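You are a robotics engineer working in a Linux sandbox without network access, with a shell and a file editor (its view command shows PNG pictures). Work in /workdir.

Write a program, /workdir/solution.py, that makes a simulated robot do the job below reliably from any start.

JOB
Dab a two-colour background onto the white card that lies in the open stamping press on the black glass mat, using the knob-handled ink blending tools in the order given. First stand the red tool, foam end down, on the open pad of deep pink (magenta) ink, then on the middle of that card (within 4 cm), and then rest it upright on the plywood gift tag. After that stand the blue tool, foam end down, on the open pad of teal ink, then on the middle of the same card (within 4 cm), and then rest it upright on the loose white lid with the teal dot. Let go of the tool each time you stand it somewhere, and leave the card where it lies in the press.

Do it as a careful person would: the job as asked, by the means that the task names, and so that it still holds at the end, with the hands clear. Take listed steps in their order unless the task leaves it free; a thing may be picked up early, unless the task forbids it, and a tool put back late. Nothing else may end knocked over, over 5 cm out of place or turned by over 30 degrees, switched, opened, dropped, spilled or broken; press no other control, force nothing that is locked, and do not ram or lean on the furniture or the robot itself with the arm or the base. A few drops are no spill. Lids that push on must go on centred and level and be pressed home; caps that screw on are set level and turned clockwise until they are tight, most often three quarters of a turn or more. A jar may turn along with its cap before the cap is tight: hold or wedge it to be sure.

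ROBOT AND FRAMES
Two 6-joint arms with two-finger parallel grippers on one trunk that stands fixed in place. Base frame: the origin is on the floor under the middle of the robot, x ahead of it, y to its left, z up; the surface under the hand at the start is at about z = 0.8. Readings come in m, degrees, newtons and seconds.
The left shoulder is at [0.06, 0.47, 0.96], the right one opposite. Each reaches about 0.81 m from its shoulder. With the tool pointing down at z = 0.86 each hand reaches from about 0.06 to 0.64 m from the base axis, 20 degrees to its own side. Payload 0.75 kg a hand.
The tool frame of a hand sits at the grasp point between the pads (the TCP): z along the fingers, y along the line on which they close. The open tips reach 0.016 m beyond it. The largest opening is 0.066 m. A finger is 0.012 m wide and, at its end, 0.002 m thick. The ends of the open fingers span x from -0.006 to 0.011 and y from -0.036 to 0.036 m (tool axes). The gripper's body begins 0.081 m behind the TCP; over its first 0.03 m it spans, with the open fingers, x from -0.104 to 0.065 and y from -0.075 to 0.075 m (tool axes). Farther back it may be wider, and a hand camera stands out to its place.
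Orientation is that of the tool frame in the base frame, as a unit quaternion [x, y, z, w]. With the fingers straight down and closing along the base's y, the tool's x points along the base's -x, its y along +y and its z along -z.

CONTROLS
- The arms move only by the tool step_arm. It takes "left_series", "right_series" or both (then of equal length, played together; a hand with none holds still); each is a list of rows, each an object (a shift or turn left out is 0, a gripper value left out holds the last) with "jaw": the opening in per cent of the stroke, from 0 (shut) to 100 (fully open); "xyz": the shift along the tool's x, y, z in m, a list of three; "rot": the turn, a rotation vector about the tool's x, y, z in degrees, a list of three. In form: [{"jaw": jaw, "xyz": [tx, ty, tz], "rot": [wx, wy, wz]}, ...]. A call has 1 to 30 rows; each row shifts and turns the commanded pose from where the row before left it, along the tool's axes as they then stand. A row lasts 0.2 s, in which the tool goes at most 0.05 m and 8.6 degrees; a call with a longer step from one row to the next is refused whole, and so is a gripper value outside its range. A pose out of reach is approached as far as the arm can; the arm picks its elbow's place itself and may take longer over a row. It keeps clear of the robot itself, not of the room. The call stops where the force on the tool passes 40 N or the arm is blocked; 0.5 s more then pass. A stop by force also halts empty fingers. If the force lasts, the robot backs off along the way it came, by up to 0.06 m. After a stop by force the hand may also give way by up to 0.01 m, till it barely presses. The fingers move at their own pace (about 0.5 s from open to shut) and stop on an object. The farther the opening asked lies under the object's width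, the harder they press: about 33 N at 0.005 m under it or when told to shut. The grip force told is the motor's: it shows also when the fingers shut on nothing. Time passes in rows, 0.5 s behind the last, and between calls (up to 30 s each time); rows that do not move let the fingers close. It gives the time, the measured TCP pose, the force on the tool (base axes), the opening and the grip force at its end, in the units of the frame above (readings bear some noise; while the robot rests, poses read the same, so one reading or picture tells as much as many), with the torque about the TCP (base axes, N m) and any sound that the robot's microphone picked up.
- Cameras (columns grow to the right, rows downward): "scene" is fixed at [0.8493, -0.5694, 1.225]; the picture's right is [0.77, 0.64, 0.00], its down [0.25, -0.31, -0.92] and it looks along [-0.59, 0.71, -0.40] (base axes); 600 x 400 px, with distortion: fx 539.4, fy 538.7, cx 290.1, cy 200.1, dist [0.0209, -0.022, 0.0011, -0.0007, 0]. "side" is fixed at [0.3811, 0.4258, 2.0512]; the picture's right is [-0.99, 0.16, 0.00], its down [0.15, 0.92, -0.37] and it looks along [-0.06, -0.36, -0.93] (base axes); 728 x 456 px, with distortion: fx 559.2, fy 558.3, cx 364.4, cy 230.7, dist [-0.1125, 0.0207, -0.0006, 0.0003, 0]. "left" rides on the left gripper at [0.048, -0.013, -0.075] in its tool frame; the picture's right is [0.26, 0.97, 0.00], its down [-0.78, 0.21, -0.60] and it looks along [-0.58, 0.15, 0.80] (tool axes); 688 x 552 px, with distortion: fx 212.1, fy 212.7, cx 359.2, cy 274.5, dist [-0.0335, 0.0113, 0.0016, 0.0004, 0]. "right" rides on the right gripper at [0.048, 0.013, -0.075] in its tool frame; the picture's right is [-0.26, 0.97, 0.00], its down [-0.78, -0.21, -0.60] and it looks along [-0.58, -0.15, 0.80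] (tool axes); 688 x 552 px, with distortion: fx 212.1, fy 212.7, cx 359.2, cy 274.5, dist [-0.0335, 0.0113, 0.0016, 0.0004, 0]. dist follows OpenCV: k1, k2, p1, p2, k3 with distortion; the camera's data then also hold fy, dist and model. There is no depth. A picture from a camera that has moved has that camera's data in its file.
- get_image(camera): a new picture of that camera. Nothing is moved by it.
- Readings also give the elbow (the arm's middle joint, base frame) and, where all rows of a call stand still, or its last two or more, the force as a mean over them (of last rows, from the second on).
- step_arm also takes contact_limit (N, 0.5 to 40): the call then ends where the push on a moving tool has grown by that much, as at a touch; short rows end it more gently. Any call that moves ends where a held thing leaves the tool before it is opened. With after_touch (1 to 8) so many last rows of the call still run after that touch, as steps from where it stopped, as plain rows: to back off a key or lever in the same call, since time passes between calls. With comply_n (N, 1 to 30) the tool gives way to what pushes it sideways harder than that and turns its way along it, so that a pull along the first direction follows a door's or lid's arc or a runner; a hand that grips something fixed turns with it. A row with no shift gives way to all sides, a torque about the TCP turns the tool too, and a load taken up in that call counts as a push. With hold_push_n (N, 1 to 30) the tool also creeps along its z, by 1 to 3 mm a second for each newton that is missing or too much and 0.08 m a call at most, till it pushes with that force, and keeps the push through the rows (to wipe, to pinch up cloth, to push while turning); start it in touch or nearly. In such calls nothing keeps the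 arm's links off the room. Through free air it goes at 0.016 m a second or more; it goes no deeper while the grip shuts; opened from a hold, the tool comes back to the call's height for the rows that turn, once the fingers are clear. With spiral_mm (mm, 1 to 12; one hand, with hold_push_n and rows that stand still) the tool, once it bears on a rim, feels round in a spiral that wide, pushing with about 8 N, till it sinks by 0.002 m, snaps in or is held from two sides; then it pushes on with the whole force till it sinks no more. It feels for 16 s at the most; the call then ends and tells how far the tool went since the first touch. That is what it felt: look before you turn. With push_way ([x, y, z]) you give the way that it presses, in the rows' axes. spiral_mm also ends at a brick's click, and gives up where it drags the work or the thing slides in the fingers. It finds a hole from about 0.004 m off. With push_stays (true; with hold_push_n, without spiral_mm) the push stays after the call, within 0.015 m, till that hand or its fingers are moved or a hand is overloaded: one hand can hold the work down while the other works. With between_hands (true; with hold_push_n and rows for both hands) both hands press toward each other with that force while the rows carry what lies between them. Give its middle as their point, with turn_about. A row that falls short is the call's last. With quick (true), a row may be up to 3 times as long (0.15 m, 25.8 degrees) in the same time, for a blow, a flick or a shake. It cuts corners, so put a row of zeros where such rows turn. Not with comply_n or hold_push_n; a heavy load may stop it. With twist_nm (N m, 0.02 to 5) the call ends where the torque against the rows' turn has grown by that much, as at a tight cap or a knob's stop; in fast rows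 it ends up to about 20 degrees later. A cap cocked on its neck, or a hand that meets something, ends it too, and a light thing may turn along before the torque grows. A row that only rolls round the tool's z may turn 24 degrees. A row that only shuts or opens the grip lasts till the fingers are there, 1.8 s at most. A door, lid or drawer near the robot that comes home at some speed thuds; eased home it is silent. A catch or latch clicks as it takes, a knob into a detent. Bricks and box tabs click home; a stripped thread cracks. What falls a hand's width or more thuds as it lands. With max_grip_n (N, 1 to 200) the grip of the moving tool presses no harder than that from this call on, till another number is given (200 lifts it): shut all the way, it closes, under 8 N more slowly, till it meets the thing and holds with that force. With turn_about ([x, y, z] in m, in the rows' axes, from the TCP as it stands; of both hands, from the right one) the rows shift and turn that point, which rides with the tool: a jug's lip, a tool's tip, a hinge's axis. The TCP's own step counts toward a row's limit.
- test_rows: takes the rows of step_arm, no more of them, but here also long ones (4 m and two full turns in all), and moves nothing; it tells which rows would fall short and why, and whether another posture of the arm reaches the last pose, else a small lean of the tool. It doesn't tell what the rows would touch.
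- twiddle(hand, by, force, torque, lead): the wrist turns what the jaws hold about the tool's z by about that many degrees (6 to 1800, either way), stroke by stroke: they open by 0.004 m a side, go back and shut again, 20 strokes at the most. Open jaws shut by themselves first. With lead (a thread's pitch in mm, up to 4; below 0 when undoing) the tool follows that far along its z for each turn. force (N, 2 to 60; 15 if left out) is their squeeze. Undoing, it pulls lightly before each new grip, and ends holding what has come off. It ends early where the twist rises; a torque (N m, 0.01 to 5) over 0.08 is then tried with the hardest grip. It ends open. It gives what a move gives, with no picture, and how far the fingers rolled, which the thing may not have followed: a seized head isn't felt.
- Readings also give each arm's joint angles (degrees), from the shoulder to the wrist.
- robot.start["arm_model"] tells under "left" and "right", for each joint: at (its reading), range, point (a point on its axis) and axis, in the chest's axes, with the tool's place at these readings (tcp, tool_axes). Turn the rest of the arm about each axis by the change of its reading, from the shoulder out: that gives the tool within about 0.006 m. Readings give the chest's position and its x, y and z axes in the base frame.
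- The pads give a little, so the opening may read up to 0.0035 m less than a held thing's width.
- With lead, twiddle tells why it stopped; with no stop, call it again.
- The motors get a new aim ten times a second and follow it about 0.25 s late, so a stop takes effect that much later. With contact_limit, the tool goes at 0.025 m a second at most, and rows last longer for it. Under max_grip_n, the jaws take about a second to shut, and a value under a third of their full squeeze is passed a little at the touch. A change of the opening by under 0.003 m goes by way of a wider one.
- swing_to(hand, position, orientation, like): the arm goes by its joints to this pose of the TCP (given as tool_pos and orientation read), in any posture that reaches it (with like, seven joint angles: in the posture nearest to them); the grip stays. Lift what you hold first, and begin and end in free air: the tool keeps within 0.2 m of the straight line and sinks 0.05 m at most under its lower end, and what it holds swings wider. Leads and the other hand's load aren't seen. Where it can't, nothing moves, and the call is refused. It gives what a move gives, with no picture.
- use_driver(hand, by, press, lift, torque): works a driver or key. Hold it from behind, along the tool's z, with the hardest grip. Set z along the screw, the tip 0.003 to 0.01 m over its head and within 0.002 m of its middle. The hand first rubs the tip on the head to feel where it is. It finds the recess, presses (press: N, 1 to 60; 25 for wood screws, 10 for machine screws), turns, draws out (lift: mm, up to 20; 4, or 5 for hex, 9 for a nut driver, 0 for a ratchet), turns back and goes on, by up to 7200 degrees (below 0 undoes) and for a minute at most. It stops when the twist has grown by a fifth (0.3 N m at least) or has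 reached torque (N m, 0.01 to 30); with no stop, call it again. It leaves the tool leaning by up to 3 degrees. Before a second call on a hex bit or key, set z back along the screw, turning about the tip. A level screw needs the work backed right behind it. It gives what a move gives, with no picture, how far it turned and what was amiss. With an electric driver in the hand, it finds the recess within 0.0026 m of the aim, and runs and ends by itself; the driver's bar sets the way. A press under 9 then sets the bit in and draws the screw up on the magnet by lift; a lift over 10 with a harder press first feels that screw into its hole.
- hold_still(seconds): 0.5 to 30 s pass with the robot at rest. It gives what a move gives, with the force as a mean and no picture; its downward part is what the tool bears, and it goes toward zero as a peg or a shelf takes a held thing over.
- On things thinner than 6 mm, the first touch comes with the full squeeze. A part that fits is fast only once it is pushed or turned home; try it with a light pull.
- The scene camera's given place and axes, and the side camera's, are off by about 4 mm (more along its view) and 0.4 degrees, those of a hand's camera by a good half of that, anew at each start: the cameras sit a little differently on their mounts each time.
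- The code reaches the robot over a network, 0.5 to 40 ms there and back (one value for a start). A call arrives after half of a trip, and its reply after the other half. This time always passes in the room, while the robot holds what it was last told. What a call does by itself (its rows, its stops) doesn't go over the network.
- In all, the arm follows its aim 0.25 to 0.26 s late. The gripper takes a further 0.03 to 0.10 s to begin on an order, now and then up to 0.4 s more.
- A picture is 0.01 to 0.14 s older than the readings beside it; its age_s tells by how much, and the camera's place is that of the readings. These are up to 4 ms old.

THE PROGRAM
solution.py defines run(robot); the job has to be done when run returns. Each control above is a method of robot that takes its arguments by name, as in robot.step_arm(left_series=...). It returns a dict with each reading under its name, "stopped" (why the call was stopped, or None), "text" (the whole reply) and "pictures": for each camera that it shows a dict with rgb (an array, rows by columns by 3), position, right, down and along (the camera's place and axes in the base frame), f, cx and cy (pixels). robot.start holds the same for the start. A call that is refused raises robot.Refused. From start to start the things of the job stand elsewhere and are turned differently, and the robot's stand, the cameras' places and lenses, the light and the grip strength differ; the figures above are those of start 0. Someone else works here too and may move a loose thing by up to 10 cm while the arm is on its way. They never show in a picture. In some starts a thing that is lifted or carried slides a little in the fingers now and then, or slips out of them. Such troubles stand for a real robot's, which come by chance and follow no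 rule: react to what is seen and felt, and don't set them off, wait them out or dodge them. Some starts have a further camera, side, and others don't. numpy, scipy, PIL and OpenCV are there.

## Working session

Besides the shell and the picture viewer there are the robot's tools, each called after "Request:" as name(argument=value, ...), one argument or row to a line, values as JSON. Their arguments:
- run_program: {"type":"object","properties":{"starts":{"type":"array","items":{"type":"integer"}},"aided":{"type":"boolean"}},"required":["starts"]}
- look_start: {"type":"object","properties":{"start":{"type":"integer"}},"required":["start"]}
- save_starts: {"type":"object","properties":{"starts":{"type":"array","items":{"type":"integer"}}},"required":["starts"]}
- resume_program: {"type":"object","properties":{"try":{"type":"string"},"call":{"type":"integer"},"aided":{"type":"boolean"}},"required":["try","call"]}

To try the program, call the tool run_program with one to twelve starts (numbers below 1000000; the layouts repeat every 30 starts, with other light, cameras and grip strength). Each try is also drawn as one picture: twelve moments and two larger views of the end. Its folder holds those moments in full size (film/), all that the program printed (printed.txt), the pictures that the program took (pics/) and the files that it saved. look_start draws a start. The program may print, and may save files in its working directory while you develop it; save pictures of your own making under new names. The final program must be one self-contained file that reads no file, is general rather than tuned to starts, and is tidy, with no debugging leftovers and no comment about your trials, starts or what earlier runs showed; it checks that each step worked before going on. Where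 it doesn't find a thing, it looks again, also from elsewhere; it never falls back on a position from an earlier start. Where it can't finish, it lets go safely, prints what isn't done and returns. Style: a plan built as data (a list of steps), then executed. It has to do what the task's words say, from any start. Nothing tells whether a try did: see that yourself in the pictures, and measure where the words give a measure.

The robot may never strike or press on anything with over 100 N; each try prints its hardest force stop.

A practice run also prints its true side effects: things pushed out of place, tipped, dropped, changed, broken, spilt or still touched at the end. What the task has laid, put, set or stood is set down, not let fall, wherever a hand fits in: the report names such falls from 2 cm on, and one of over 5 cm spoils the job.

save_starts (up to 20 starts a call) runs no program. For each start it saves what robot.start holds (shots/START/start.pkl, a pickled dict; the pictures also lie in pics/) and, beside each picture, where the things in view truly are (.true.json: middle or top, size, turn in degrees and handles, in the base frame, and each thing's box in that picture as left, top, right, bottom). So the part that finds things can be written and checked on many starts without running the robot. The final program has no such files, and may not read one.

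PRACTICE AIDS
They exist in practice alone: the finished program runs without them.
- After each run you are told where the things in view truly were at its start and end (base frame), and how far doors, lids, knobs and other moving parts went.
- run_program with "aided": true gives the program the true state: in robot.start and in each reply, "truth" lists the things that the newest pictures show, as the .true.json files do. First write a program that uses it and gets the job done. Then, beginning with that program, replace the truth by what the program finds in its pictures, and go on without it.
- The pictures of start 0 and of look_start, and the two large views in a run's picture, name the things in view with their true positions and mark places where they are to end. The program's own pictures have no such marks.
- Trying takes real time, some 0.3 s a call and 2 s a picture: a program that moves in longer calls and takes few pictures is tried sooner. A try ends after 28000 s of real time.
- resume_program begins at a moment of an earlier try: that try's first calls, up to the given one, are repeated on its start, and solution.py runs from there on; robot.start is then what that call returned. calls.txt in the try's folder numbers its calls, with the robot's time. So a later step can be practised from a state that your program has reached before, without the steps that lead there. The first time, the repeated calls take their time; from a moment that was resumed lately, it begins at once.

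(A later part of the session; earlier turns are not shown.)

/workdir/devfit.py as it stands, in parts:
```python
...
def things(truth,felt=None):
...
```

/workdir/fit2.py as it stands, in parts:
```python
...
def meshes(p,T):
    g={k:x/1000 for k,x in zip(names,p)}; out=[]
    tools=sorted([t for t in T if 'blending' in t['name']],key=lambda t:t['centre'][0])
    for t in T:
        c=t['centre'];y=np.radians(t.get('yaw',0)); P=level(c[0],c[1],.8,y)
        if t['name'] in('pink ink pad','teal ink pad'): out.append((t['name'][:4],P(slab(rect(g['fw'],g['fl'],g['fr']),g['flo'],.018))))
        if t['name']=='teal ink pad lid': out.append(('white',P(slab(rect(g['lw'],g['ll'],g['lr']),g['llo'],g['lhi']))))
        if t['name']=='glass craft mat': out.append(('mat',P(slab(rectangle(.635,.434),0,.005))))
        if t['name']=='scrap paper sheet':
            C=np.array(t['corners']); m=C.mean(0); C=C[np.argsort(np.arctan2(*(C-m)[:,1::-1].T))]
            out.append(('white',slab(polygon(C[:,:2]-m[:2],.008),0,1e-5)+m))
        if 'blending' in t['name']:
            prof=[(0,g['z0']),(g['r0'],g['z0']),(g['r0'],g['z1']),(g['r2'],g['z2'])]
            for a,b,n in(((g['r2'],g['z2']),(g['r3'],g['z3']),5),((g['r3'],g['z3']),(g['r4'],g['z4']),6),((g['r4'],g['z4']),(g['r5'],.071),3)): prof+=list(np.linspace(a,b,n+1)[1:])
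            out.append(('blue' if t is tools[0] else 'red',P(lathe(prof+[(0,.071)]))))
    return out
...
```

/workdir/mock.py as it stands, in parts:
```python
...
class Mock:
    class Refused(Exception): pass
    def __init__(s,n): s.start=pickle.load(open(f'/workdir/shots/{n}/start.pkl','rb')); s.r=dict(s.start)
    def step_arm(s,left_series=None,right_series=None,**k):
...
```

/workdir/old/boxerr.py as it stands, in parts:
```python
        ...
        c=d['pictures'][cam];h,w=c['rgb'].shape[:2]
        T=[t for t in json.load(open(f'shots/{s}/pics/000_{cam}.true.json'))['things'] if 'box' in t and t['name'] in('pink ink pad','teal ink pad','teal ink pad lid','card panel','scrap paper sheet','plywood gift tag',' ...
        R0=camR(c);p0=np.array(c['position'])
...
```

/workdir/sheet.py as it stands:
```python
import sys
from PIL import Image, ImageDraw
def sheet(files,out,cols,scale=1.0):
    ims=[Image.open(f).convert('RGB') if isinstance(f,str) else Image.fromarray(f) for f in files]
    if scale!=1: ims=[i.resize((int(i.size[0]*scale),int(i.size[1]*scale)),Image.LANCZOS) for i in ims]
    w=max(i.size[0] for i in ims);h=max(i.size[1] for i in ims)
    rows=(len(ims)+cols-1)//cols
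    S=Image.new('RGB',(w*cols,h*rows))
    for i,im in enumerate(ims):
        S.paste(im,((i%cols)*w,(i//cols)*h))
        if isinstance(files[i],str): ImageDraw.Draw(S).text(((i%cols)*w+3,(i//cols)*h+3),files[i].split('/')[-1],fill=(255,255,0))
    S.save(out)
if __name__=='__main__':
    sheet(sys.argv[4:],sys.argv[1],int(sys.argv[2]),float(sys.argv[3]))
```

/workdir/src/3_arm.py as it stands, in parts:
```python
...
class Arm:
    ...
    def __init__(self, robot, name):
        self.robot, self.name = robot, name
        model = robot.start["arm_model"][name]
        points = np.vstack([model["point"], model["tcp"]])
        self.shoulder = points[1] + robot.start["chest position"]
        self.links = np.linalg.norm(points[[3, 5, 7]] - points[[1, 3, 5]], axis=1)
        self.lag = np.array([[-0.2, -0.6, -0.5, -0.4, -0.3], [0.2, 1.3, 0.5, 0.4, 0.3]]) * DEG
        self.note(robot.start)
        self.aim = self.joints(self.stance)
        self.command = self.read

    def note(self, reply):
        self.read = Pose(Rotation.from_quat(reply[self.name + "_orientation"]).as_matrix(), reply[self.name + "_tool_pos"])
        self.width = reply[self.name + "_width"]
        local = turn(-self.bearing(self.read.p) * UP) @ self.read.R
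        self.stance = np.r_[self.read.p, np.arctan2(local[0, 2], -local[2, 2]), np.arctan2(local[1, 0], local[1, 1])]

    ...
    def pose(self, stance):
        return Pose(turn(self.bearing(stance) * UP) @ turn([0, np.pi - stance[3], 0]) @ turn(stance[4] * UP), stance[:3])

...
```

```bash
cd /workdir && cat > src/1_geo.py <<'E'
"""Dabs a two-colour background onto the card in the stamping press with two knob-handled blending tools.

The left arm does the work. Its hand camera finds every thing by fitting the thing's outline to the picture, and the
same fit tells how the hand truly lies, which its readings do not.
"""
from collections import namedtuple

import cv2
import numpy as np
from scipy.spatial.transform import Rotation

PLAN = [
    ("red tool", "pink pad"),
    ("red tool", "card"),
    ("red tool", "tag"),
    ("blue tool", "teal pad"),
    ("blue tool", "card"),
    ("blue tool", "lid"),
]

UP = np.array([0.0, 0.0, 1.0])
DEG = np.pi / 180
TABLE = 0.8


# Geometry

def turn(vector):
    return cv2.Rodrigues(np.asarray(vector, float))[0]


def turn_vector(matrix):
    return Rotation.from_matrix(matrix).as_rotvec()


class Pose:
    def __init__(self, R, p):
        self.R, self.p = np.array(R, float), np.array(p, float)

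    def __matmul__(self, other):
        return Pose(self.R @ other.R, self.R @ other.p + self.p)

    def __call__(self, points):
        return np.asarray(points, float) @ self.R.T + self.p

    def inv(self):
        return Pose(self.R.T, -self.R.T @ self.p)

    def nudged(self, twist):
        return Pose(turn(twist[:3]) @ self.R, self.p + twist[3:])

    def twist_from(self, other):
        return np.r_[turn_vector(self.R @ other.R.T), self.p - other.p]


def level(position, yaw=0.0):
    return Pose(turn(yaw * UP), position)


def beads(corners, step=0.004):
    """Evenly spaced points along the lines through the corners."""
    corners = np.array(corners, float)
    return np.vstack([np.linspace(a, b, max(1, round(np.linalg.norm(b - a) / step)), endpoint=False)
                      for a, b in zip(corners, corners[1:])] + [corners[-1]])


def rectangle(length, width, radius):
    return [np.array([sx * (length / 2 - radius), sy * (width / 2 - radius)]) + radius * np.array([np.cos(a), np.sin(a)])
            for k, (sx, sy) in enumerate([(1, 1), (-1, 1), (-1, -1), (1, -1)])
            for a in (k + np.linspace(0, 1, 3)) * np.pi / 2]


def slab(corners, low, high):
    """A mesh (rings by points by xyz) of an upright prism."""
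    outline = beads([*corners, corners[0]], np.ptp(corners) / 24)[:-1]
    return np.array([np.c_[outline * scale, np.full(len(outline), z)]
                     for scale, z in ((0, low), (1, low), (1, high), (0, high))])


def lathe(profile):
    """A mesh of a turned part, from (radius, height) pairs."""
    angle = np.linspace(0, 2 * np.pi, 32, endpoint=False)
    return np.array([np.c_[r * np.cos(angle), r * np.sin(angle), np.full(32, z)] for r, z in beads(profile)])


E
cat > src/2_eye.py <<'E'
# The things. Colours are ranges of log(red / green), log(blue / green) and log(brightness), less the table's.

Kind = namedtuple("Kind", "mesh colour pale")

TOOL = lathe([(0, .008), (.016, .008), (.016, .013), (.0075, .0175), (.0065, .034), (.0123, .061), (.0084, .071), (0, .071)])
FELT = slab(rectangle(.087, .060, .003), .012, .018)
LID = slab(rectangle(.105, .075, .007), .0012, .0123)
TAG = slab([(.042, .024), (-.0315, .024), (-.042, .0135), (-.042, -.0135), (-.0315, -.024), (.042, -.024)], .0029, .003)
SHEET = slab(rectangle(.217, .165, .0002), .0094, .0095)
WHITE = [(-.42, .03), (.14, .6), (-.25, 9)]
KINDS = {
    "pink pad": Kind(FELT, [(.42, 9), (.52, 9), (-9, 9)], False),
    "teal pad": Kind(FELT, [(-9, -.6), (-.3, .55), (-9, -.2)], False),
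    "lid": Kind(LID, WHITE, True),
    "card": Kind(SHEET, WHITE, True),
    "tag": Kind(TAG, [(-.22, .12), (-.16, .18), (-.5, 9)], True),
    "red tool": Kind(TOOL, [(.17, 1.1), (.1, .54), (-1.7, 9)], False),
    "blue tool": Kind(TOOL, [(-.9, -.34), (.3, 9), (-9, 9)], False),
}
TOOLS = ("red tool", "blue tool")
DOT = [(-9, -.6), (-.1, .6), (-.8, 9)]
CARD_ON_SHEET = (.031, .022)
BENCH_MIDDLE, BENCH_RADIUS = np.array([.47, .03, TABLE]), .45

# One finger as two convex parts, in the tool frame with y counted outward from its pad.
FINGER = np.array([[(10, 0, 17), (10, 3, 17), (1, 0, 16), (-21, 8, -59), (17, 28, -30), (21, 8, -60)],
                   [(17, 28, -30), (30, 27, -46), (30, 8, -46), (27, 32, -60), (21, 8, -68), (-21, 8, -59)]]) / 1000


# Seeing

def sample(image, pixels):
    grid = np.clip(pixels, -9999, 9999).astype(np.float32)
    flat = cv2.remap(image, grid.reshape(len(grid), -1, 2), None, cv2.INTER_LINEAR)
    return flat.reshape(grid.shape[:-1] + image.shape[2:])


def contrast(kind, inner, outer):
    """How much a pair of (likeness, brightness) samples looks like the two sides of this kind's edge."""
    stands_out = 1 - outer[..., 0]
    if kind.pale:
        stands_out = np.maximum(stands_out, np.clip((inner[..., 1] - outer[..., 1]) / .15, 0, 1))
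    return inner[..., 0] * stands_out


class View:
    """A picture from the hand camera, with the camera's place in the room as far as it is known."""

    def __init__(self, picture, wood):
        rgb = cv2.GaussianBlur(np.asarray(picture["rgb"], np.float32), (0, 0), .8) + 6
        self.size = np.array(rgb.shape[1::-1])
        self.focal = np.array([picture["f"], picture.get("fy", picture["f"])])
        self.centre = np.array([picture["cx"], picture["cy"]])
        self.dist = np.array(picture.get("dist", np.zeros(5)), float)
        axes = np.array([picture["right"], picture["down"], picture["along"]]).T
        self.pose = Pose(Rotation.from_matrix(axes).as_matrix(), picture["position"])
        log = np.log(rgb)
        tone = np.dstack([log[..., 0] - log[..., 1], log[..., 2] - log[..., 1], log.mean(2)])
        woody = (abs(tone[..., 0] - .22) < .22) & (abs(tone[..., 1] + .37) < .22) & (tone[..., 2] > 4.2)
        if wood is None:
            wood = np.median(tone[woody] if woody.any() else tone.reshape(-1, 3), 0)
        self.wood = np.r_[wood[:2], np.median(tone[woody][:, 2]) if woody.mean() > .02 else wood[2]].astype(np.float32)
        self.tone, self.rgb = tone - self.wood, rgb / np.exp(self.wood[2])
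        self.free = np.ones(rgb.shape[:2], np.float32)
        self.layers = {name: np.dstack([self.likeness(kind.colour), self.tone[..., 2]]) for name, kind in KINDS.items()}

    def likeness(self, colour):
        result = np.ones_like(self.free)
        for channel, (low, high), softness in zip(cv2.split(self.tone), colour, (.15, .13, .4)):
            result *= np.clip(np.minimum(channel - low, high - channel) / softness + .5, 0, 1)
        return result

    def project(self, points):
        local = self.pose.inv()(points)
        x, y = (local[..., k] / np.maximum(local[..., 2], 1e-4) for k in (0, 1))
        k1, k2, p1, p2, k3 = self.dist
        r2 = np.minimum(x * x + y * y, 6)
        radial = 1 + r2 * (k1 + r2 * (k2 + r2 * k3))
        skew = 2 * np.clip(x * y, -3, 3)
        return np.stack([x * radial + p1 * skew + p2 * (r2 + 2 * np.minimum(x * x, 6)),
                         y * radial + p2 * skew + p1 * (r2 + 2 * np.minimum(y * y, 6))], -1) * self.focal + self.centre

    def on_plane(self, pixels, z):
        matrix = np.vstack([np.c_[np.diag(self.focal), self.centre], UP])
        flat = cv2.undistortPoints(np.asarray(pixels, float).reshape(-1, 1, 2), matrix, self.dist).reshape(-1, 2)
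        rays = np.c_[flat, np.ones(len(flat))] @ self.pose.R.T
        return self.pose.p + rays * ((z - self.pose.p[2]) / np.minimum(rays[:, 2], -1e-3))[:, None]

    def cover(self, mesh):
        mask = np.zeros(self.free.shape, np.uint8)
        pixels = np.clip(self.project(mesh) * 8, -3e4, 3e4).astype(np.int32)
        for low, high in zip(pixels, pixels[1:]):
            cv2.fillConvexPoly(mask, cv2.convexHull(np.vstack([low, high])), 1, shift=3)
        return mask

    def hide(self, mesh, margin):
        self.free[cv2.dilate(self.cover(mesh), np.ones((2 * margin + 1,) * 2)) > 0] = 0

    def shows(self, points):
        pixels = self.project(points)
        return ((pixels > 4) & (pixels < self.size - 5)).all(-1) & (sample(self.free, pixels) > .5)

    def outline(self, mesh):
        """Points on the silhouette of a mesh, and the silhouette's outward normals in the picture."""
        ahead = np.roll(mesh, -1, 1)
        front = (np.cross(ahead[1:] - mesh[:-1], mesh[1:] - ahead[:-1]) * (self.pose.p - mesh[:-1])).sum(-1) > 0
        across, around = front != np.roll(front, 1, 1), front[1:] != front[:-1]
        a, b = np.vstack([mesh[:-1][across], mesh[1:-1][around]]), np.vstack([mesh[1:][across], ahead[1:-1][around]])
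        along = (self.project(b) - self.project(a)) * np.where(np.r_[front[across], front[:-1][around]], 1, -1)[:, None]
        normals = along[:, ::-1] * [1, -1] / (np.linalg.norm(along, axis=1)[:, None] + 1e-9)
        outer = sample(self.cover(mesh), self.project((a + b) / 2) + 2 * normals) == 0
        return (a + b)[outer] / 2, normals[outer]

    def edges(self, name, pose, reach):
        """Seeks a thing's edge across its expected outline.

        Gives the outline's points where an edge was found, their normals, the edge's offsets in pixels, how many
        points are in view, and what share of the outline that is.
        """
        points, normals = self.outline(pose(KINDS[name].mesh))
        shown = self.shows(points) if len(points) else np.zeros(1, bool)
        if shown.sum() < 8:
            return points[:0], normals[:0], np.zeros(0), 0, 0
        points, normals = points[shown], normals[shown]
        offsets = np.arange(-reach - 3, reach + 3.1, .5)
        grid = self.project(points)[:, None] + offsets[:, None] * normals[:, None]
        layer, rgb, offsets = sample(self.layers[name], grid), sample(self.rgb, grid), offsets[6:-6]
        edge = contrast(KINDS[name], (layer[:, :-12] + layer[:, 2:-10]) / 2, (layer[:, 10:-2] + layer[:, 12:]) / 2)
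        slope = np.linalg.norm(rgb[:, 7:-5] - rgb[:, 5:-7], axis=2)
        free = sample(self.free, grid[:, 6:-6]) * ((grid[:, 6:-6] > 3) & (grid[:, 6:-6] < self.size - 4)).all(-1)
        merit = edge * free * np.sqrt(slope) * (1 - .4 * (offsets / reach) ** 2)
        best, each = merit.argmax(1), np.arange(len(points))
        weight = (abs(np.arange(len(offsets)) - best[:, None]) <= 3) * slope.astype(float) ** 4 + 1e-30
        found = ((edge * free)[each, best] > .25) & (slope[each, best] > .012)
        return points[found], normals[found], (weight @ offsets / weight.sum(1))[found], shown.sum(), shown.mean()

    def flat_guesses(self, name):
        """Places where a flat thing's rectangle matches the picture as seen from above."""
        kind, cell = KINDS[name], .003
        half = round(BENCH_RADIUS / cell)
        x, y = np.meshgrid(*[np.arange(-half, half + 1) * cell] * 2)
        ground = BENCH_MIDDLE + np.dstack([x, y, np.full_like(x, kind.mesh[..., 2].mean())])
        plan = np.dstack([sample(self.layers[name], self.project(ground)), self.shows(ground)]).astype(np.float32)
        length, width, height = np.ptp(kind.mesh, axis=(0, 1)) / cell
        slack, scores, yaws = round(2 + height / 4 + length / 100), [], np.arange(0, 180, 7.5)
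        for yaw in yaws:
            matrix = cv2.getRotationMatrix2D((half, half), yaw, 1)
            turned, score = cv2.warpAffine(plan, matrix, x.shape), 0
            for axis, out, span in ((1, length / 2, width), (0, width / 2, length)):
                for sign in (1, -1):
                    inner, outer = (np.roll(turned, sign * round(out + gap), axis) for gap in (-slack, slack))
                    edge = (contrast(kind, inner, outer) - .35) * inner[..., 2] * outer[..., 2]
                    box = (1, int(span) | 1) if axis else (int(span) | 1, 1)
                    score = score + cv2.blur(edge, box) * span / (2 * (length + width))
            scores.append(cv2.warpAffine(score.astype(np.float32), matrix, x.shape, flags=cv2.WARP_INVERSE_MAP))
        best, which = np.max(scores, 0), np.argmax(scores, 0)
        for _ in range(3):
            peak = np.unravel_index(best.argmax(), best.shape)
            if best[peak] < .15:
                break
            for flip in (0, 180) if name == "tag" else (0,):
                yield level([*ground[peak][:2], TABLE], (yaws[which[peak]] + flip) * DEG)
            best[np.hypot(x - x[peak], y - y[peak]) < width * cell * .6] = 0

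    def tool_guesses(self, name, height_at):
        """A standing and two lying poses for each patch of a tool's colour and of about its size."""
        patches = cv2.morphologyEx(((self.layers[name][..., 0] * self.free) > .5).astype(np.uint8), cv2.MORPH_OPEN, np.ones((3, 3)))
        count, labels, stats, middles = cv2.connectedComponentsWithStats(patches)
        for label in 1 + np.argsort(-stats[1:, cv2.CC_STAT_AREA])[:6]:
            base = height_at(self.on_plane(middles[label], TABLE + .04)[0])
            standing = level(self.on_plane(middles[label], base + .038)[0] - .038 * UP)
            expected = (self.cover(standing(TOOL)) * self.free).sum()
            if np.linalg.norm(standing.p - BENCH_MIDDLE) > BENCH_RADIUS or not .35 < stats[label, -1] / (expected + 1) < 2:
                continue
            yield standing
            spread = self.on_plane(np.argwhere(labels == label)[:, ::-1], base + .014)
            axis = np.linalg.svd(spread - spread.mean(0), full_matrices=False)[2][0]
            for way in (axis, -axis):
                yield Pose(turn(np.cross(UP, way) * 93.5 * DEG), spread.mean(0) - .038 * way + .002 * UP)


Belief = namedtuple("Belief", "poses spread")
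Match = namedtuple("Match", "fits shown")
SLOT = {name: slice(6 * k, 6 * k + 6) for k, name in enumerate(["hand", *KINDS])}


def renewed(belief, name, pose, doubt):
    """The belief with one pose replaced; doubt is the deviation of its turn and shift about the base axes."""
    spread = belief.spread.copy()
    spread[SLOT[name], :] = spread[:, SLOT[name]] = 0
    spread[SLOT[name], SLOT[name]] = np.diag(np.square(doubt))
    return Belief({**belief.poses, name: pose}, spread)


def fit(view, mount, prior, poses, names, reaches=(24, 16, 10, 6, 4, 3)):
    """Moves the hand and the named things until their outlines lie on the picture's edges."""
    poses, trust = dict(poses), np.linalg.inv(prior.spread)
    for reach in reaches:
        view.pose = poses["hand"] @ mount
        rows, offsets, weights, matches = [np.zeros((0, len(trust)))], [np.zeros(0)], [np.zeros(0)], {}
        for name in names:
            points, normals, offset, count, shown = view.edges(name, poses[name], reach)
            matches[name] = Match((abs(offset) < 1.6).sum() / max(count, 1), shown)
            if len(points):
                push = np.stack([((view.project(points + 1e-5 * axis) - view.project(points)) * normals).sum(1) / 1e-5
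                                 for axis in np.eye(3)], 1)
                row = np.zeros((len(points), len(trust)))
                for mover, sign in ((name, 1), ("hand", -1)):
                    row[:, SLOT[mover]] = sign * np.c_[np.cross(points - poses[mover].p, push), push]
                rows.append(row)
                offsets.append(offset)
                weights.append(np.full(len(points), min(1, 25 / count) / max(.7, reach / 8) ** 2))
        rows, offsets, weights = np.vstack(rows), np.concatenate(offsets), np.concatenate(weights)
        gone, step = np.zeros(len(trust)), np.zeros(len(trust))
        for name in poses:
            gone[SLOT[name]] = poses[name].twist_from(prior.poses[name])
        for scale in np.geomspace(reach / 2, max(.6, reach / 8), 5):
            weight = weights / (1 + ((rows @ step - offsets) / scale) ** 2)
            information = trust + rows.T @ (rows * weight[:, None])
            step = np.linalg.solve(information, rows.T @ (weight * offsets) - trust @ gone)
        poses = {name: pose.nudged(step[SLOT[name]]) for name, pose in poses.items()}
    view.pose = poses["hand"] @ mount
    return Belief(poses, np.linalg.inv(information)), matches


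class World:
    """Where the things and the hand truly are, kept up from picture to picture by a Kalman filter."""

    def __init__(self, read):
        self.read, self.wood, self.view, self.mount = read, None, None, None
        self.held, self.in_hand = None, None
        self.belief = renewed(Belief({}, np.eye(6 * len(SLOT))), "hand", read, [3.5 * DEG] * 3 + [.007] * 3)

    def __getitem__(self, name):
        return self.belief.poses[name]

    def __contains__(self, name):
        return name in self.belief.poses

    @property
    def error(self):
        return self["hand"].twist_from(self.read)

    def spot(self, name):
        """The middle of a thing's top face. The card lies in the corner of its sheet that is nearest to the left arm."""
        spot = self[name].p + KINDS[name].mesh[..., 2].max() * UP
        if name != "card":
            return spot
        corners = [self[name].R @ [sx * CARD_ON_SHEET[0], sy * CARD_ON_SHEET[1], 0] for sx in (1, -1) for sy in (1, -1)]
        return spot + max(corners, key=lambda corner: corner[1] - corner[0])

    def height_at(self, point):
        return max([TABLE] + [self.spot(name)[2] for name, kind in KINDS.items() if name in self and name not in TOOLS
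                              and (abs(self[name].inv()(point)) < kind.mesh.max((0, 1)))[:2].all()])

    def stands(self, tool):
        return self[tool].R[2, 2] > np.cos(12 * DEG)

    def follow(self, read):
        """Carries the hand's error over to a new reading, with more doubt the farther the hand has gone."""
        moved = read.twist_from(self.read)
        way = np.linalg.norm(moved[3:]) + .3 * np.linalg.norm(moved[:3])
        keep = np.ones(len(self.belief.spread))
        keep[3:6] = np.exp(-way / .5)
        noise = np.tile([1e-12, 1e-12, 1e-5, 2.5e-7, 2.5e-7, 1e-12], len(SLOT))
        noise[:6] = [(.3 * DEG) ** 2 + (1.5 * DEG) ** 2 * way / .2] * 3 + [1e-6 + .007 ** 2 * (1 - keep[3] ** 2)] * 3
        self.belief = Belief({**self.belief.poses, "hand": read.nudged(self.error * keep[:6])},
                             self.belief.spread * np.outer(keep, keep) + np.diag(noise))
        self.read = read

    def observe(self, picture, read, width, wanted):
        """Takes in a picture, seeking the wanted things wherever they may be. Gives the names of the things seen."""
        self.follow(read)
        view = self.view = View(picture, self.wood)
        self.wood, self.mount = view.wood, read.inv() @ view.pose
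        view.pose = self.mount
        for part in FINGER:
            for side in (1, -1):
                view.hide(np.array([(part + [0, width / 2, 0]) * [1, side, 1]] * 2), 4)
        held_seen = self.held and self.check_grip()

        prior, known = self.belief, [name for name in KINDS if name in self and name != self.held]
        belief, self.matches = fit(view, self.mount, prior, prior.poses, known)
        seen = [name for name in known if self.matches[name].fits > .55 and self.matches[name].shown > .25]
        belief, _ = fit(view, self.mount, prior, belief.poses if seen else prior.poses, seen, (4, 3))
        for name in KINDS:
            if name in wanted and name not in seen and name != self.held:
                found = self.seek(name, prior, belief, seen)
                if found:
                    prior, belief = found
                    seen.append(name)
        self.belief = belief
        view.pose = self["hand"] @ self.mount
        return seen + [self.held] if held_seen else seen

    def seek(self, name, prior, belief, seen):
        view, best, found = self.view, .65, None
        view.pose = belief.poses["hand"] @ self.mount
        for guess in list(view.tool_guesses(name, self.height_at) if name in TOOLS else view.flat_guesses(name)):
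            doubt = [.005, .005, .3, .03, .03, .002] if name in TOOLS else [1e-3, 1e-3, .3, .03, .03, 3e-4]
            trial = renewed(prior, name, guess, doubt)
            result, matches = fit(view, self.mount, trial, {**belief.poses, name: guess}, seen + [name])
            if name == "lid":
                inside = view.cover(result.poses[name](LID)) * view.free
                if (view.likeness(DOT) * inside).sum() < .015 * inside.sum():
                    continue
            if matches[name].fits > best and matches[name].shown > .55:
                best, found, self.matches[name] = matches[name].fits, (trial, result), matches[name]
        return found

    def check_grip(self):
        """Measures how the held tool sits in the fingers, and hides it from the other fits."""
        view, best = self.view, .5
        still = renewed(self.belief, "hand", level([0, 0, 0]), [1e-5] * 6)
        knob, before = self.in_hand(.06 * UP), self.in_hand
        for swing in (0, 20, -20, 40, -40):
            guess = Pose(turn([0, swing * DEG, 0]), knob) @ Pose(before.R, before.p - knob)
            prior = renewed(still, self.held, guess, [.1, .2, .1, .01, .005, .01])
            result, matches = fit(view, self.mount, prior, prior.poses, [self.held])
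            if matches[self.held].fits > best:
                best, self.in_hand = matches[self.held].fits, result.poses[self.held]
            if best > .75:
                break
        self.grip_match = best
        view.hide(self.in_hand(TOOL * [1, 1, 1]), 3)
        view.hide(self.in_hand(lathe([(.016, 0), (.016, .008)])), 3)
        return best > .5

    def take(self, tool, read):
        self.follow(read)
        self.held, self.in_hand = tool, self["hand"].inv() @ self[tool]

    def leave(self, read):
        self.follow(read)
        foot = (self["hand"] @ self.in_hand).p
        self.belief = renewed(self.belief, self.held, level([*foot[:2], self.height_at(foot)]), [.005, .005, .1, .01, .01, .001])
        self.held = None


E
cat > devlib.py <<'E'
import json,glob,pickle,time,warnings
exec(open('/workdir/src/1_geo.py').read()+open('/workdir/src/2_eye.py').read()+open('/workdir/src/3_arm.py').read())
from sheet import sheet
np.set_printoptions(suppress=True,linewidth=220,precision=1)
def load(f):
    d=json.load(open(f[:-4]+'.json')); d['rgb']=cv2.imread(f)[...,::-1].copy(); return d
def truth(n):
    T={}
    for f in glob.glob(f'/workdir/shots/{n if n<40 else n%30}/pics/*.true.json'):
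        for t in json.load(open(f))['things']: T[(t['name'],tuple(t['centre']))]=t
    T=list(T.values()); N={'pink ink pad':'pink pad','teal ink pad':'teal pad','teal ink pad lid':'lid','plywood gift tag':'tag','scrap paper sheet':'card'}
    out={N[t['name']]:np.array(t['centre']) for t in T if t['name'] in N}
    b,r=sorted([np.array(t['centre']) for t in T if 'blending' in t['name']],key=lambda p:p[0]); out['blue tool'],out['red tool']=b,r
    return out
def start(n): return pickle.load(open(f'/workdir/shots/{n}/start.pkl','rb'))
def read_of(st,h='left'): return Pose(Rotation.from_quat(st[h+'_orientation']).as_matrix(),st[h+'_tool_pos'])
def cam_of(p): return Pose(Rotation.from_matrix(np.array([p['right'],p['down'],p['along']]).T).as_matrix(),p['position'])
def draw(W,pic,seen,label=''):
    v=W.view; im=np.array(pic['rgb']).copy(); v.pose=W['hand']@W.mount
    im[(v.free>0)&(cv2.erode(v.free,np.ones((3,3)))==0)]=(255,255,0)
    for n in KINDS:
        if n in W:
            P=W['hand']@W.in_hand if n==W.held else W[n]
            for a in v.project(v.outline(P(KINDS[n].mesh))[0]).round().astype(int):
                if (a>=0).all() and (a<v.size-1).all(): im[a[1]:a[1]+2,a[0]:a[0]+2]=(0,255,0) if n in seen else (255,0,0)
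    cv2.putText(im,label,(5,330),0,.6,(255,255,255),2)
    return im[:340]
def brief(W,seen): return ' '.join(f"{n[:4]}{'*' if n in seen else ':'}{m.fits:.2f}/{m.shown:.1f}" for n,m in W.matches.items() if m.shown>0)
E
cat > t1.py <<'E'
from devlib import *
import sys
n=int(sys.argv[1]); st=start(n); M=read_of(st).inv()@cam_of(st['pictures']['left']); T=truth(n)
W=World(read_of(st)); ims=[]
for f in sorted(glob.glob(f'runs/009_start{n}/pics/*left.png'))[1:]:
    p=load(f); t=time.time(); seen=W.observe(p,cam_of(p)@M.inv(),.066,KINDS); e=W.error
    print(f[-12:-9],'%.1fs'%(time.time()-t),e[:3]/DEG,e[3:]*1000,brief(W,seen),'|',[round(np.linalg.norm((W[k].p-T[k])[:2])*1000) if k in W else None for k in KINDS]); ims.append(draw(W,p,seen,f[-12:-9]))
sheet(ims,'v/a.png',4,.6)
E
python t1.py 7; python t1.py 4
```

```text
004 1.8s [-2.4  0.1 -1.7] [0.4 3.  0.8] pink*1.00/1.0 teal*0.87/1.0 lid*0.86/0.9 card*0.83/1.0 tag*0.70/1.0 red *0.82/1.0 blue*1.00/1.0 | [21, 7, 24, 47, 385, 23, 19]
006 0.7s [-2.5  0.5 -0.8] [-0.1 -2.5  1.6] pink*0.99/1.0 lid*1.00/0.3 card*0.85/0.8 tag*1.00/1.0 red *0.93/1.0 blue*0.95/0.7 | [18, 5, 21, 42, 24, 20, 15]
009 0.7s [-0.2  0.6  2.1] [ 3.8 -6.2  1.6] pink*0.86/0.7 teal*0.87/1.0 lid*0.97/0.4 card*0.95/1.0 red *0.97/1.0 blue*0.91/1.0 | [13, 6, 19, 21, 17, 12, 9]
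011 0.9s [-1.   0.8  2.1] [ 4.  -5.   0.9] pink*0.93/0.6 teal*1.00/0.8 lid:0.85/0.2 card*0.93/1.0 tag*0.69/1.0 red *0.91/1.0 blue*0.94/1.0 | [14, 7, 20, 20, 391, 12, 10]
013 0.7s [-1.1  0.8  2. ] [ 4.2 -5.8  0.4] pink*0.80/0.7 teal*1.00/0.6 card*0.77/1.0 tag*0.74/1.0 red *0.86/1.0 blue*0.98/1.0 | [14, 7, 20, 19, 388, 12, 9]
015 1.3s [-2.9  0.5  1.6] [ 2.6 -5.2  1.2] pink*0.96/0.8 teal*1.00/0.3 card*0.83/0.8 tag*0.97/1.0 red *0.73/1.0 blue*0.76/1.0 | [12, 7, 19, 18, 15, 12, 9]
018 0.8s [-3.5  0.6  1. ] [ 2.1 -6.3  1.8] pink*0.93/1.0 card*0.60/1.0 tag*0.97/1.0 red *0.77/1.0 blue*0.77/1.0 | [11, 7, 19, 17, 14, 12, 9]
023 0.8s [-1.3  0.6  3.2] [ 1.  -5.8  0.6] pink*1.00/0.8 lid:1.00/0.2 card*0.95/0.7 tag*0.97/0.5 red *1.00/1.0 | [10, 7, 18, 15, 12, 9, 8]
025 1.3s [-1.6  0.7  3.4] [ 0.7 -5.7  0.7] pink*1.00/0.7 card*0.94/0.7 tag*0.85/0.6 red *0.90/1.0 | [9, 7, 18, 14, 521, 9, 8]
027 0.9s [-2.   2.   2.3] [ 1.  -7.7  0.2] pink*0.88/0.8 lid*1.00/0.4 card*0.87/0.6 tag*0.71/0.9 red *0.86/1.0 | [9, 6, 15, 14, 302, 9, 7]
031 0.7s [-1.6  1.3  2.7] [-0.  -7.1  1.1] pink*0.84/1.0 lid*0.88/0.4 card*0.95/0.6 tag*1.00/1.0 red *0.94/0.8 | [11, 5, 11, 14, 13, 10, 7]
033 0.2s [-1.4  1.6  2.7] [ 0.4 -8.3  0.6] pink*0.87/1.0 lid*1.00/0.3 card*0.90/0.4 tag*1.00/0.7 red *0.68/0.8 | [11, 4, 10, 14, 11, 10, 7]
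037 0.1s [-1.2  1.2  2.6] [-0.1 -4.2  0.1] pink*0.74/1.0 teal*1.00/0.9 lid*0.72/0.9 card*1.00/0.5 tag*0.98/0.9 red *0.89/0.3 | [10, 7, 8, 16, 11, 10, 7]
039 0.3s [-1.1  1.4  2.4] [-0.5 -5.   0.4] pink*0.71/1.0 teal*1.00/0.9 lid*1.00/0.8 card:1.00/0.2 tag*0.93/0.8 | [10, 7, 8, 15, 11, 10, 7]
042 0.7s [-1.2  2.4  2.1] [-0.6 -4.2  3.1] lid*1.00/0.7 tag*1.00/1.0 | [10, 7, 8, 15, 10, 9, 7]
045 0.9s [-1.   2.4  2. ] [-1.2 -5.4  2.5] lid*1.00/0.8 tag*0.99/1.0 | [10, 7, 7, 15, 10, 9, 7]
048 0.9s [-2.   2.6  1.7] [-2.3 -5.5  2.1] card:0.55/0.2 tag*1.00/0.3 | [9, 6, 7, 14, 9, 9, 6]
050 1.0s [-1.4  1.8  2.2] [-2.4 -8.5  0.4] tag*1.00/0.6 | [8, 6, 6, 13, 8, 8, 6]
054 1.1s [-0.9 -0.2  4.2] [  2.9 -11.2  -4.8] card*0.96/0.5 tag*0.69/1.0 | [6, 6, 6, 8, 350, 6, 4]
057 0.9s [-1.2  0.1  4.4] [  2.9 -10.   -2.9] card*0.90/0.6 tag*0.62/1.0 | [6, 6, 6, 8, 349, 6, 4]Traceback (most recent call last):
  File "/workdir/t1.py", line 7, in <module>
    print(f[-12:-9],'%.1fs'%(time.time()-t),e[:3]/DEG,e[3:]*1000,brief(W,seen),'|',[round(np.linalg.norm((W[k].p-T[k])[:2])*1000) if k in W else None for k in KINDS]); ims.append(draw(W,p,seen,f[-12:-9]))
                                                                                                                 ~^^^
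KeyError: 'card'
```

View /workdir/v/a.png

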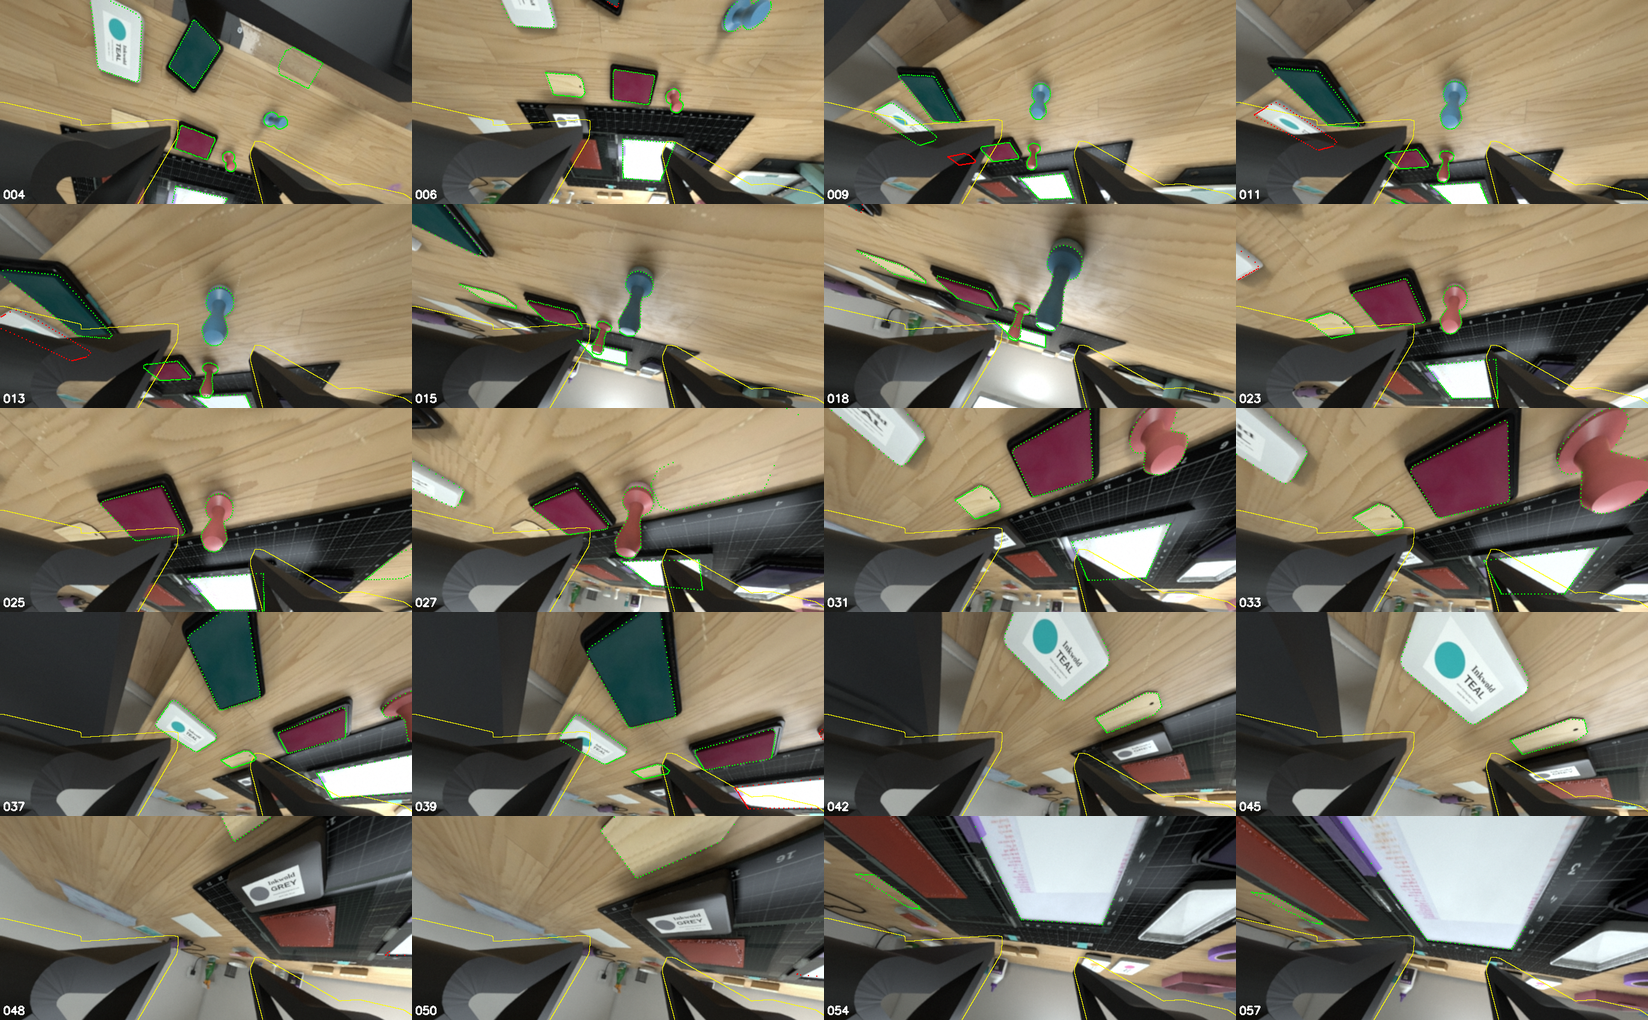

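```bash
cd /workdir && python - <<'E'
import re
s=open('src/2_eye.py').read()
s=s.replace("""[(10, 0, 17), (10, 3, 17), (1, 0, 16), (-21, 8, -59), (17, 28, -30), (21, 8, -60)],
                   [(17, 28, -30), (30, 27, -46), (30, 8, -46),""","""[(9, 0, 16), (9, 2, 16), (1, 0, 16), (-21, 8, -59), (15, 28, -30), (21, 8, -60)],
                   [(15, 28, -30), (28, 27, -46), (28, 8, -46),""")
s=s.replace('''        Gives the outline's points where an edge was found, their normals, the edge's offsets in pixels, how many
        points are in view, and what share of the outline that is.
''','''        Gives the outline's points where an edge was found, their normals, the edge's offsets in pixels, and a Match.
''')
s=s.replace("return points[:0], normals[:0], np.zeros(0), 0, 0","return points[:0], normals[:0], np.zeros(0), Match(0, 0)")
s=s.replace('''        found = ((edge * free)[each, best] > .25) & (slope[each, best] > .012)
        return points[found], normals[found], (weight @ offsets / weight.sum(1))[found], shown.sum(), shown.mean()
''','''        offset, strength = weight @ offsets / weight.sum(1), (edge * free)[each, best] * (slope[each, best] > .012)
        match = Match(np.mean((abs(offset) < 1.6) * np.minimum(strength / (.9 if name == "tag" else .5), 1)), shown.mean())
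        return points[strength > .25], normals[strength > .25], offset[strength > .25], match
''')
s=s.replace('''            points, normals, offset, count, shown = view.edges(name, poses[name], reach)
            matches[name] = Match((abs(offset) < 1.6).sum() / max(count, 1), shown)
''','''            points, normals, offset, matches[name] = view.edges(name, poses[name], reach)
''').replace("min(1, 25 / count)","min(1, 25 / len(points))")
s=s.replace('''Match = namedtuple("Match", "fits shown")
''','').replace('''class View:''','''Match = namedtuple("Match", "fits shown")


class View:''')
open('src/2_eye.py','w').write(s)
d=open('devlib.py').read().replace("    b,r=sorted(","    if 'card' not in out and 'card panel' in [t['name'] for t in T]: out['card']=np.array([t for t in T if t['name']=='card panel'][0]['centre'])+[.031,-.022,0]\n    b,r=sorted(")
open('devlib.py','w').write(d)
E
cat > t2.py <<'E'
from devlib import *
import sys
from multiprocessing import Pool
def one(a):
    n,h=a; cv2.setNumThreads(1)
    st=start(n); T=truth(n); p=st['pictures'][h]; W=World(read_of(st,h)); seen=W.observe(p,read_of(st,h),.066,KINDS); out=[]; bad=False
    for k in KINDS:
        if k not in T: continue
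        vis=W.view.shows(T[k]+np.array([[.03,0,0],[-.03,0,0],[0,.03,0],[0,-.03,0]])*(.6 if 'tool' in k else 1 if k!='card' else 2.5)).all()
        if k in seen:
            e=np.linalg.norm((W[k].p-T[k])[:2]); ok=e<.07 and (k not in TOOLS or W.stands(k))
            out.append((k,'ok' if ok else 'WRONG',W.matches[k].fits,W.matches[k].shown,np.linalg.norm(W[k].p-W.view.pose.p)))
        elif vis: out.append((k,'MISS',0,0,np.linalg.norm(T[k]-W.view.pose.p)))
    return n,h,out,draw(W,p,seen,f'{n}{h} '+' '.join(o[0]+o[1] for o in out if o[1]!='ok'))
if __name__=='__main__':
    R=Pool(2).map(one,[(n,h) for n in range(40) for h in('left','right')])
    for k in KINDS:
        A=[(n,h,o) for n,h,out,_ in R for o in out if o[0]==k]
        print(k,'ok',np.round(np.percentile([o[2] for _,_,o in A if o[1]=='ok'] or [0],[0,10,50])*100),sum(o[1]=='ok' for _,_,o in A),[f'{n}{h[0]} {o[1]} {o[2]:.2f}/{o[3]:.1f} d{o[4]:.2f}' for n,h,o in A if o[1]!='ok'])
    ims=[im for n,h,out,im in R if any(o[1]!='ok' for o in out)]
    if ims: sheet(ims[:20],'v/a.png',4,.6)
E
OMP_NUM_THREADS=1 python t2.py
```

```text
pink pad ok [70. 91. 98.] 38 []
teal pad ok [77. 96. 99.] 59 []
lid ok [ 77.  92. 100.] 55 []
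card ok [71. 76. 96.] 30 ['7r WRONG 0.82/0.6 d0.69', '8l MISS 0.00/0.0 d0.54', '14r WRONG 0.82/0.6 d0.64', '15l MISS 0.00/0.0 d0.53']
tag ok [ 93.  98. 100.] 61 ['7l WRONG 0.74/1.0 d0.41', '26l WRONG 0.75/1.0 d0.67', '32l WRONG 0.67/0.9 d0.29']
red tool ok [73. 84. 93.] 42 ['22r WRONG 0.70/0.6 d0.36', '23r WRONG 0.72/1.0 d0.47']
blue tool ok [77. 87. 98.] 44 ['7r WRONG 0.83/1.0 d0.42', '9r WRONG 0.89/1.0 d0.42', '21r WRONG 0.89/1.0 d0.39', '24r WRONG 0.81/0.6 d0.39', '32l MISS 0.00/0.0 d0.23', '33r WRONG 0.85/0.6 d0.35']
```

View /workdir/v/a.png

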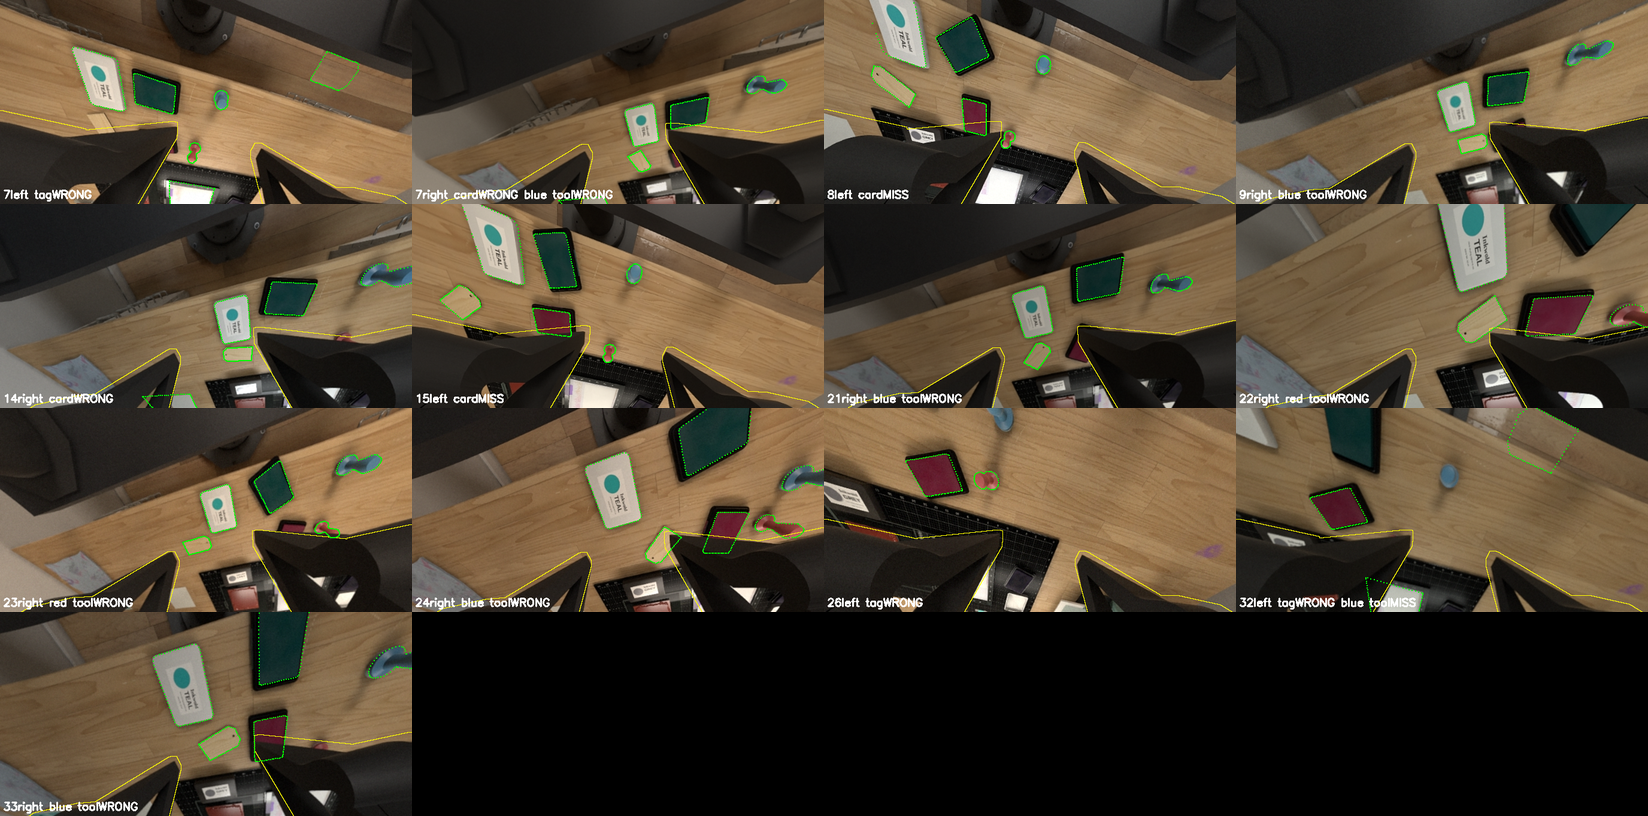

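```bash
cd /workdir && cat > t3.py <<'E'
from devlib import *
from multiprocessing import Pool
def one(a):
    n,h=a; cv2.setNumThreads(1)
    st=start(n); T=truth(n); p=st['pictures'][h]; W=World(read_of(st,h)); seen=W.observe(p,read_of(st,h),.066,KINDS); out={}
    for k in seen:
        if k in T and np.linalg.norm((W[k].p-T[k])[:2])<.07:
            m=cv2.erode(W.view.cover(W[k](KINDS[k].mesh)),np.ones((5,5)))*W.view.free>0
            if m.sum()>20: out[k]=np.percentile(W.view.tone[m],[10,50,90],axis=0)
    if (n,h)==(32,'left'): print('32 blue',W.view.tone[105:125:4,353].round(2).tolist(),W.wood)
    out['wood']=np.array([W.wood]*3)
    return out
if __name__=='__main__':
    R=Pool(2).map(one,[(n,h) for n in range(40) for h in('left','right')])
    np.set_printoptions(precision=2)
    for k in [*KINDS,'wood']:
        A=np.array([r[k] for r in R if k in r])
        print(f'{k:10}',*[f'{c}: p10min {A[:,0,i].min():.2f} med {A[:,1,i].min():.2f}..{np.median(A[:,1,i]):.2f}..{A[:,1,i].max():.2f} p90max {A[:,2,i].max():.2f} |' for i,c in enumerate(('rg','bg','l'))])
E
OMP_NUM_THREADS=1 python t3.py
```

```text
32 blue [[-0.5699999928474426, 0.49000000953674316, -0.009999999776482582], [-0.5799999833106995, 0.49000000953674316, -0.019999999552965164], [-0.6000000238418579, 0.5, -0.029999999329447746], [-0.6000000238418579, 0.5, -0.029999999329447746], [-0.6000000238418579, 0.5, -0.009999999776482582]] [ 0.2 -0.3  4.6]
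pink pad   rg: p10min 0.29 med 0.71..0.83..0.86 p90max 1.01 | bg: p10min 0.36 med 0.65..0.72..0.74 p90max 0.83 | l: p10min -0.93 med -0.83..-0.72..-0.58 p90max -0.48 |
teal pad   rg: p10min -1.28 med -1.02..-0.96..-0.90 p90max -0.73 | bg: p10min 0.24 med 0.26..0.29..0.30 p90max 0.32 | l: p10min -1.19 med -1.06..-0.92..-0.83 p90max -0.73 |
lid        rg: p10min -1.07 med -0.19..-0.19..-0.18 p90max -0.01 | bg: p10min 0.02 med 0.25..0.27..0.28 p90max 0.30 | l: p10min -0.14 med 0.42..0.53..0.60 p90max 0.66 |
card       rg: p10min -0.26 med -0.24..-0.20..-0.16 p90max -0.12 | bg: p10min 0.22 med 0.26..0.29..0.35 p90max 0.37 | l: p10min -1.13 med 0.50..0.67..0.78 p90max 0.87 |
tag        rg: p10min -0.09 med -0.09..-0.07..-0.06 p90max 0.01 | bg: p10min -0.03 med 0.03..0.04..0.09 p90max 0.11 | l: p10min -0.08 med 0.16..0.30..0.45 p90max 0.50 |
red tool   rg: p10min 0.10 med 0.37..0.42..0.46 p90max 0.56 | bg: p10min 0.07 med 0.18..0.26..0.28 p90max 0.30 | l: p10min -1.03 med -0.39..-0.21..-0.11 p90max 0.23 |
blue tool  rg: p10min -0.61 med -0.55..-0.52..-0.43 p90max -0.36 | bg: p10min 0.35 med 0.42..0.46..0.48 p90max 0.51 | l: p10min -0.76 med -0.40..-0.09..0.02 p90max 0.17 |
wood       rg: p10min 0.13 med 0.13..0.21..0.28 p90max 0.28 | bg: p10min -0.39 med -0.39..-0.32..-0.25 p90max -0.25 | l: p10min 4.50 med 4.50..4.75..5.07 p90max 5.07 |
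```

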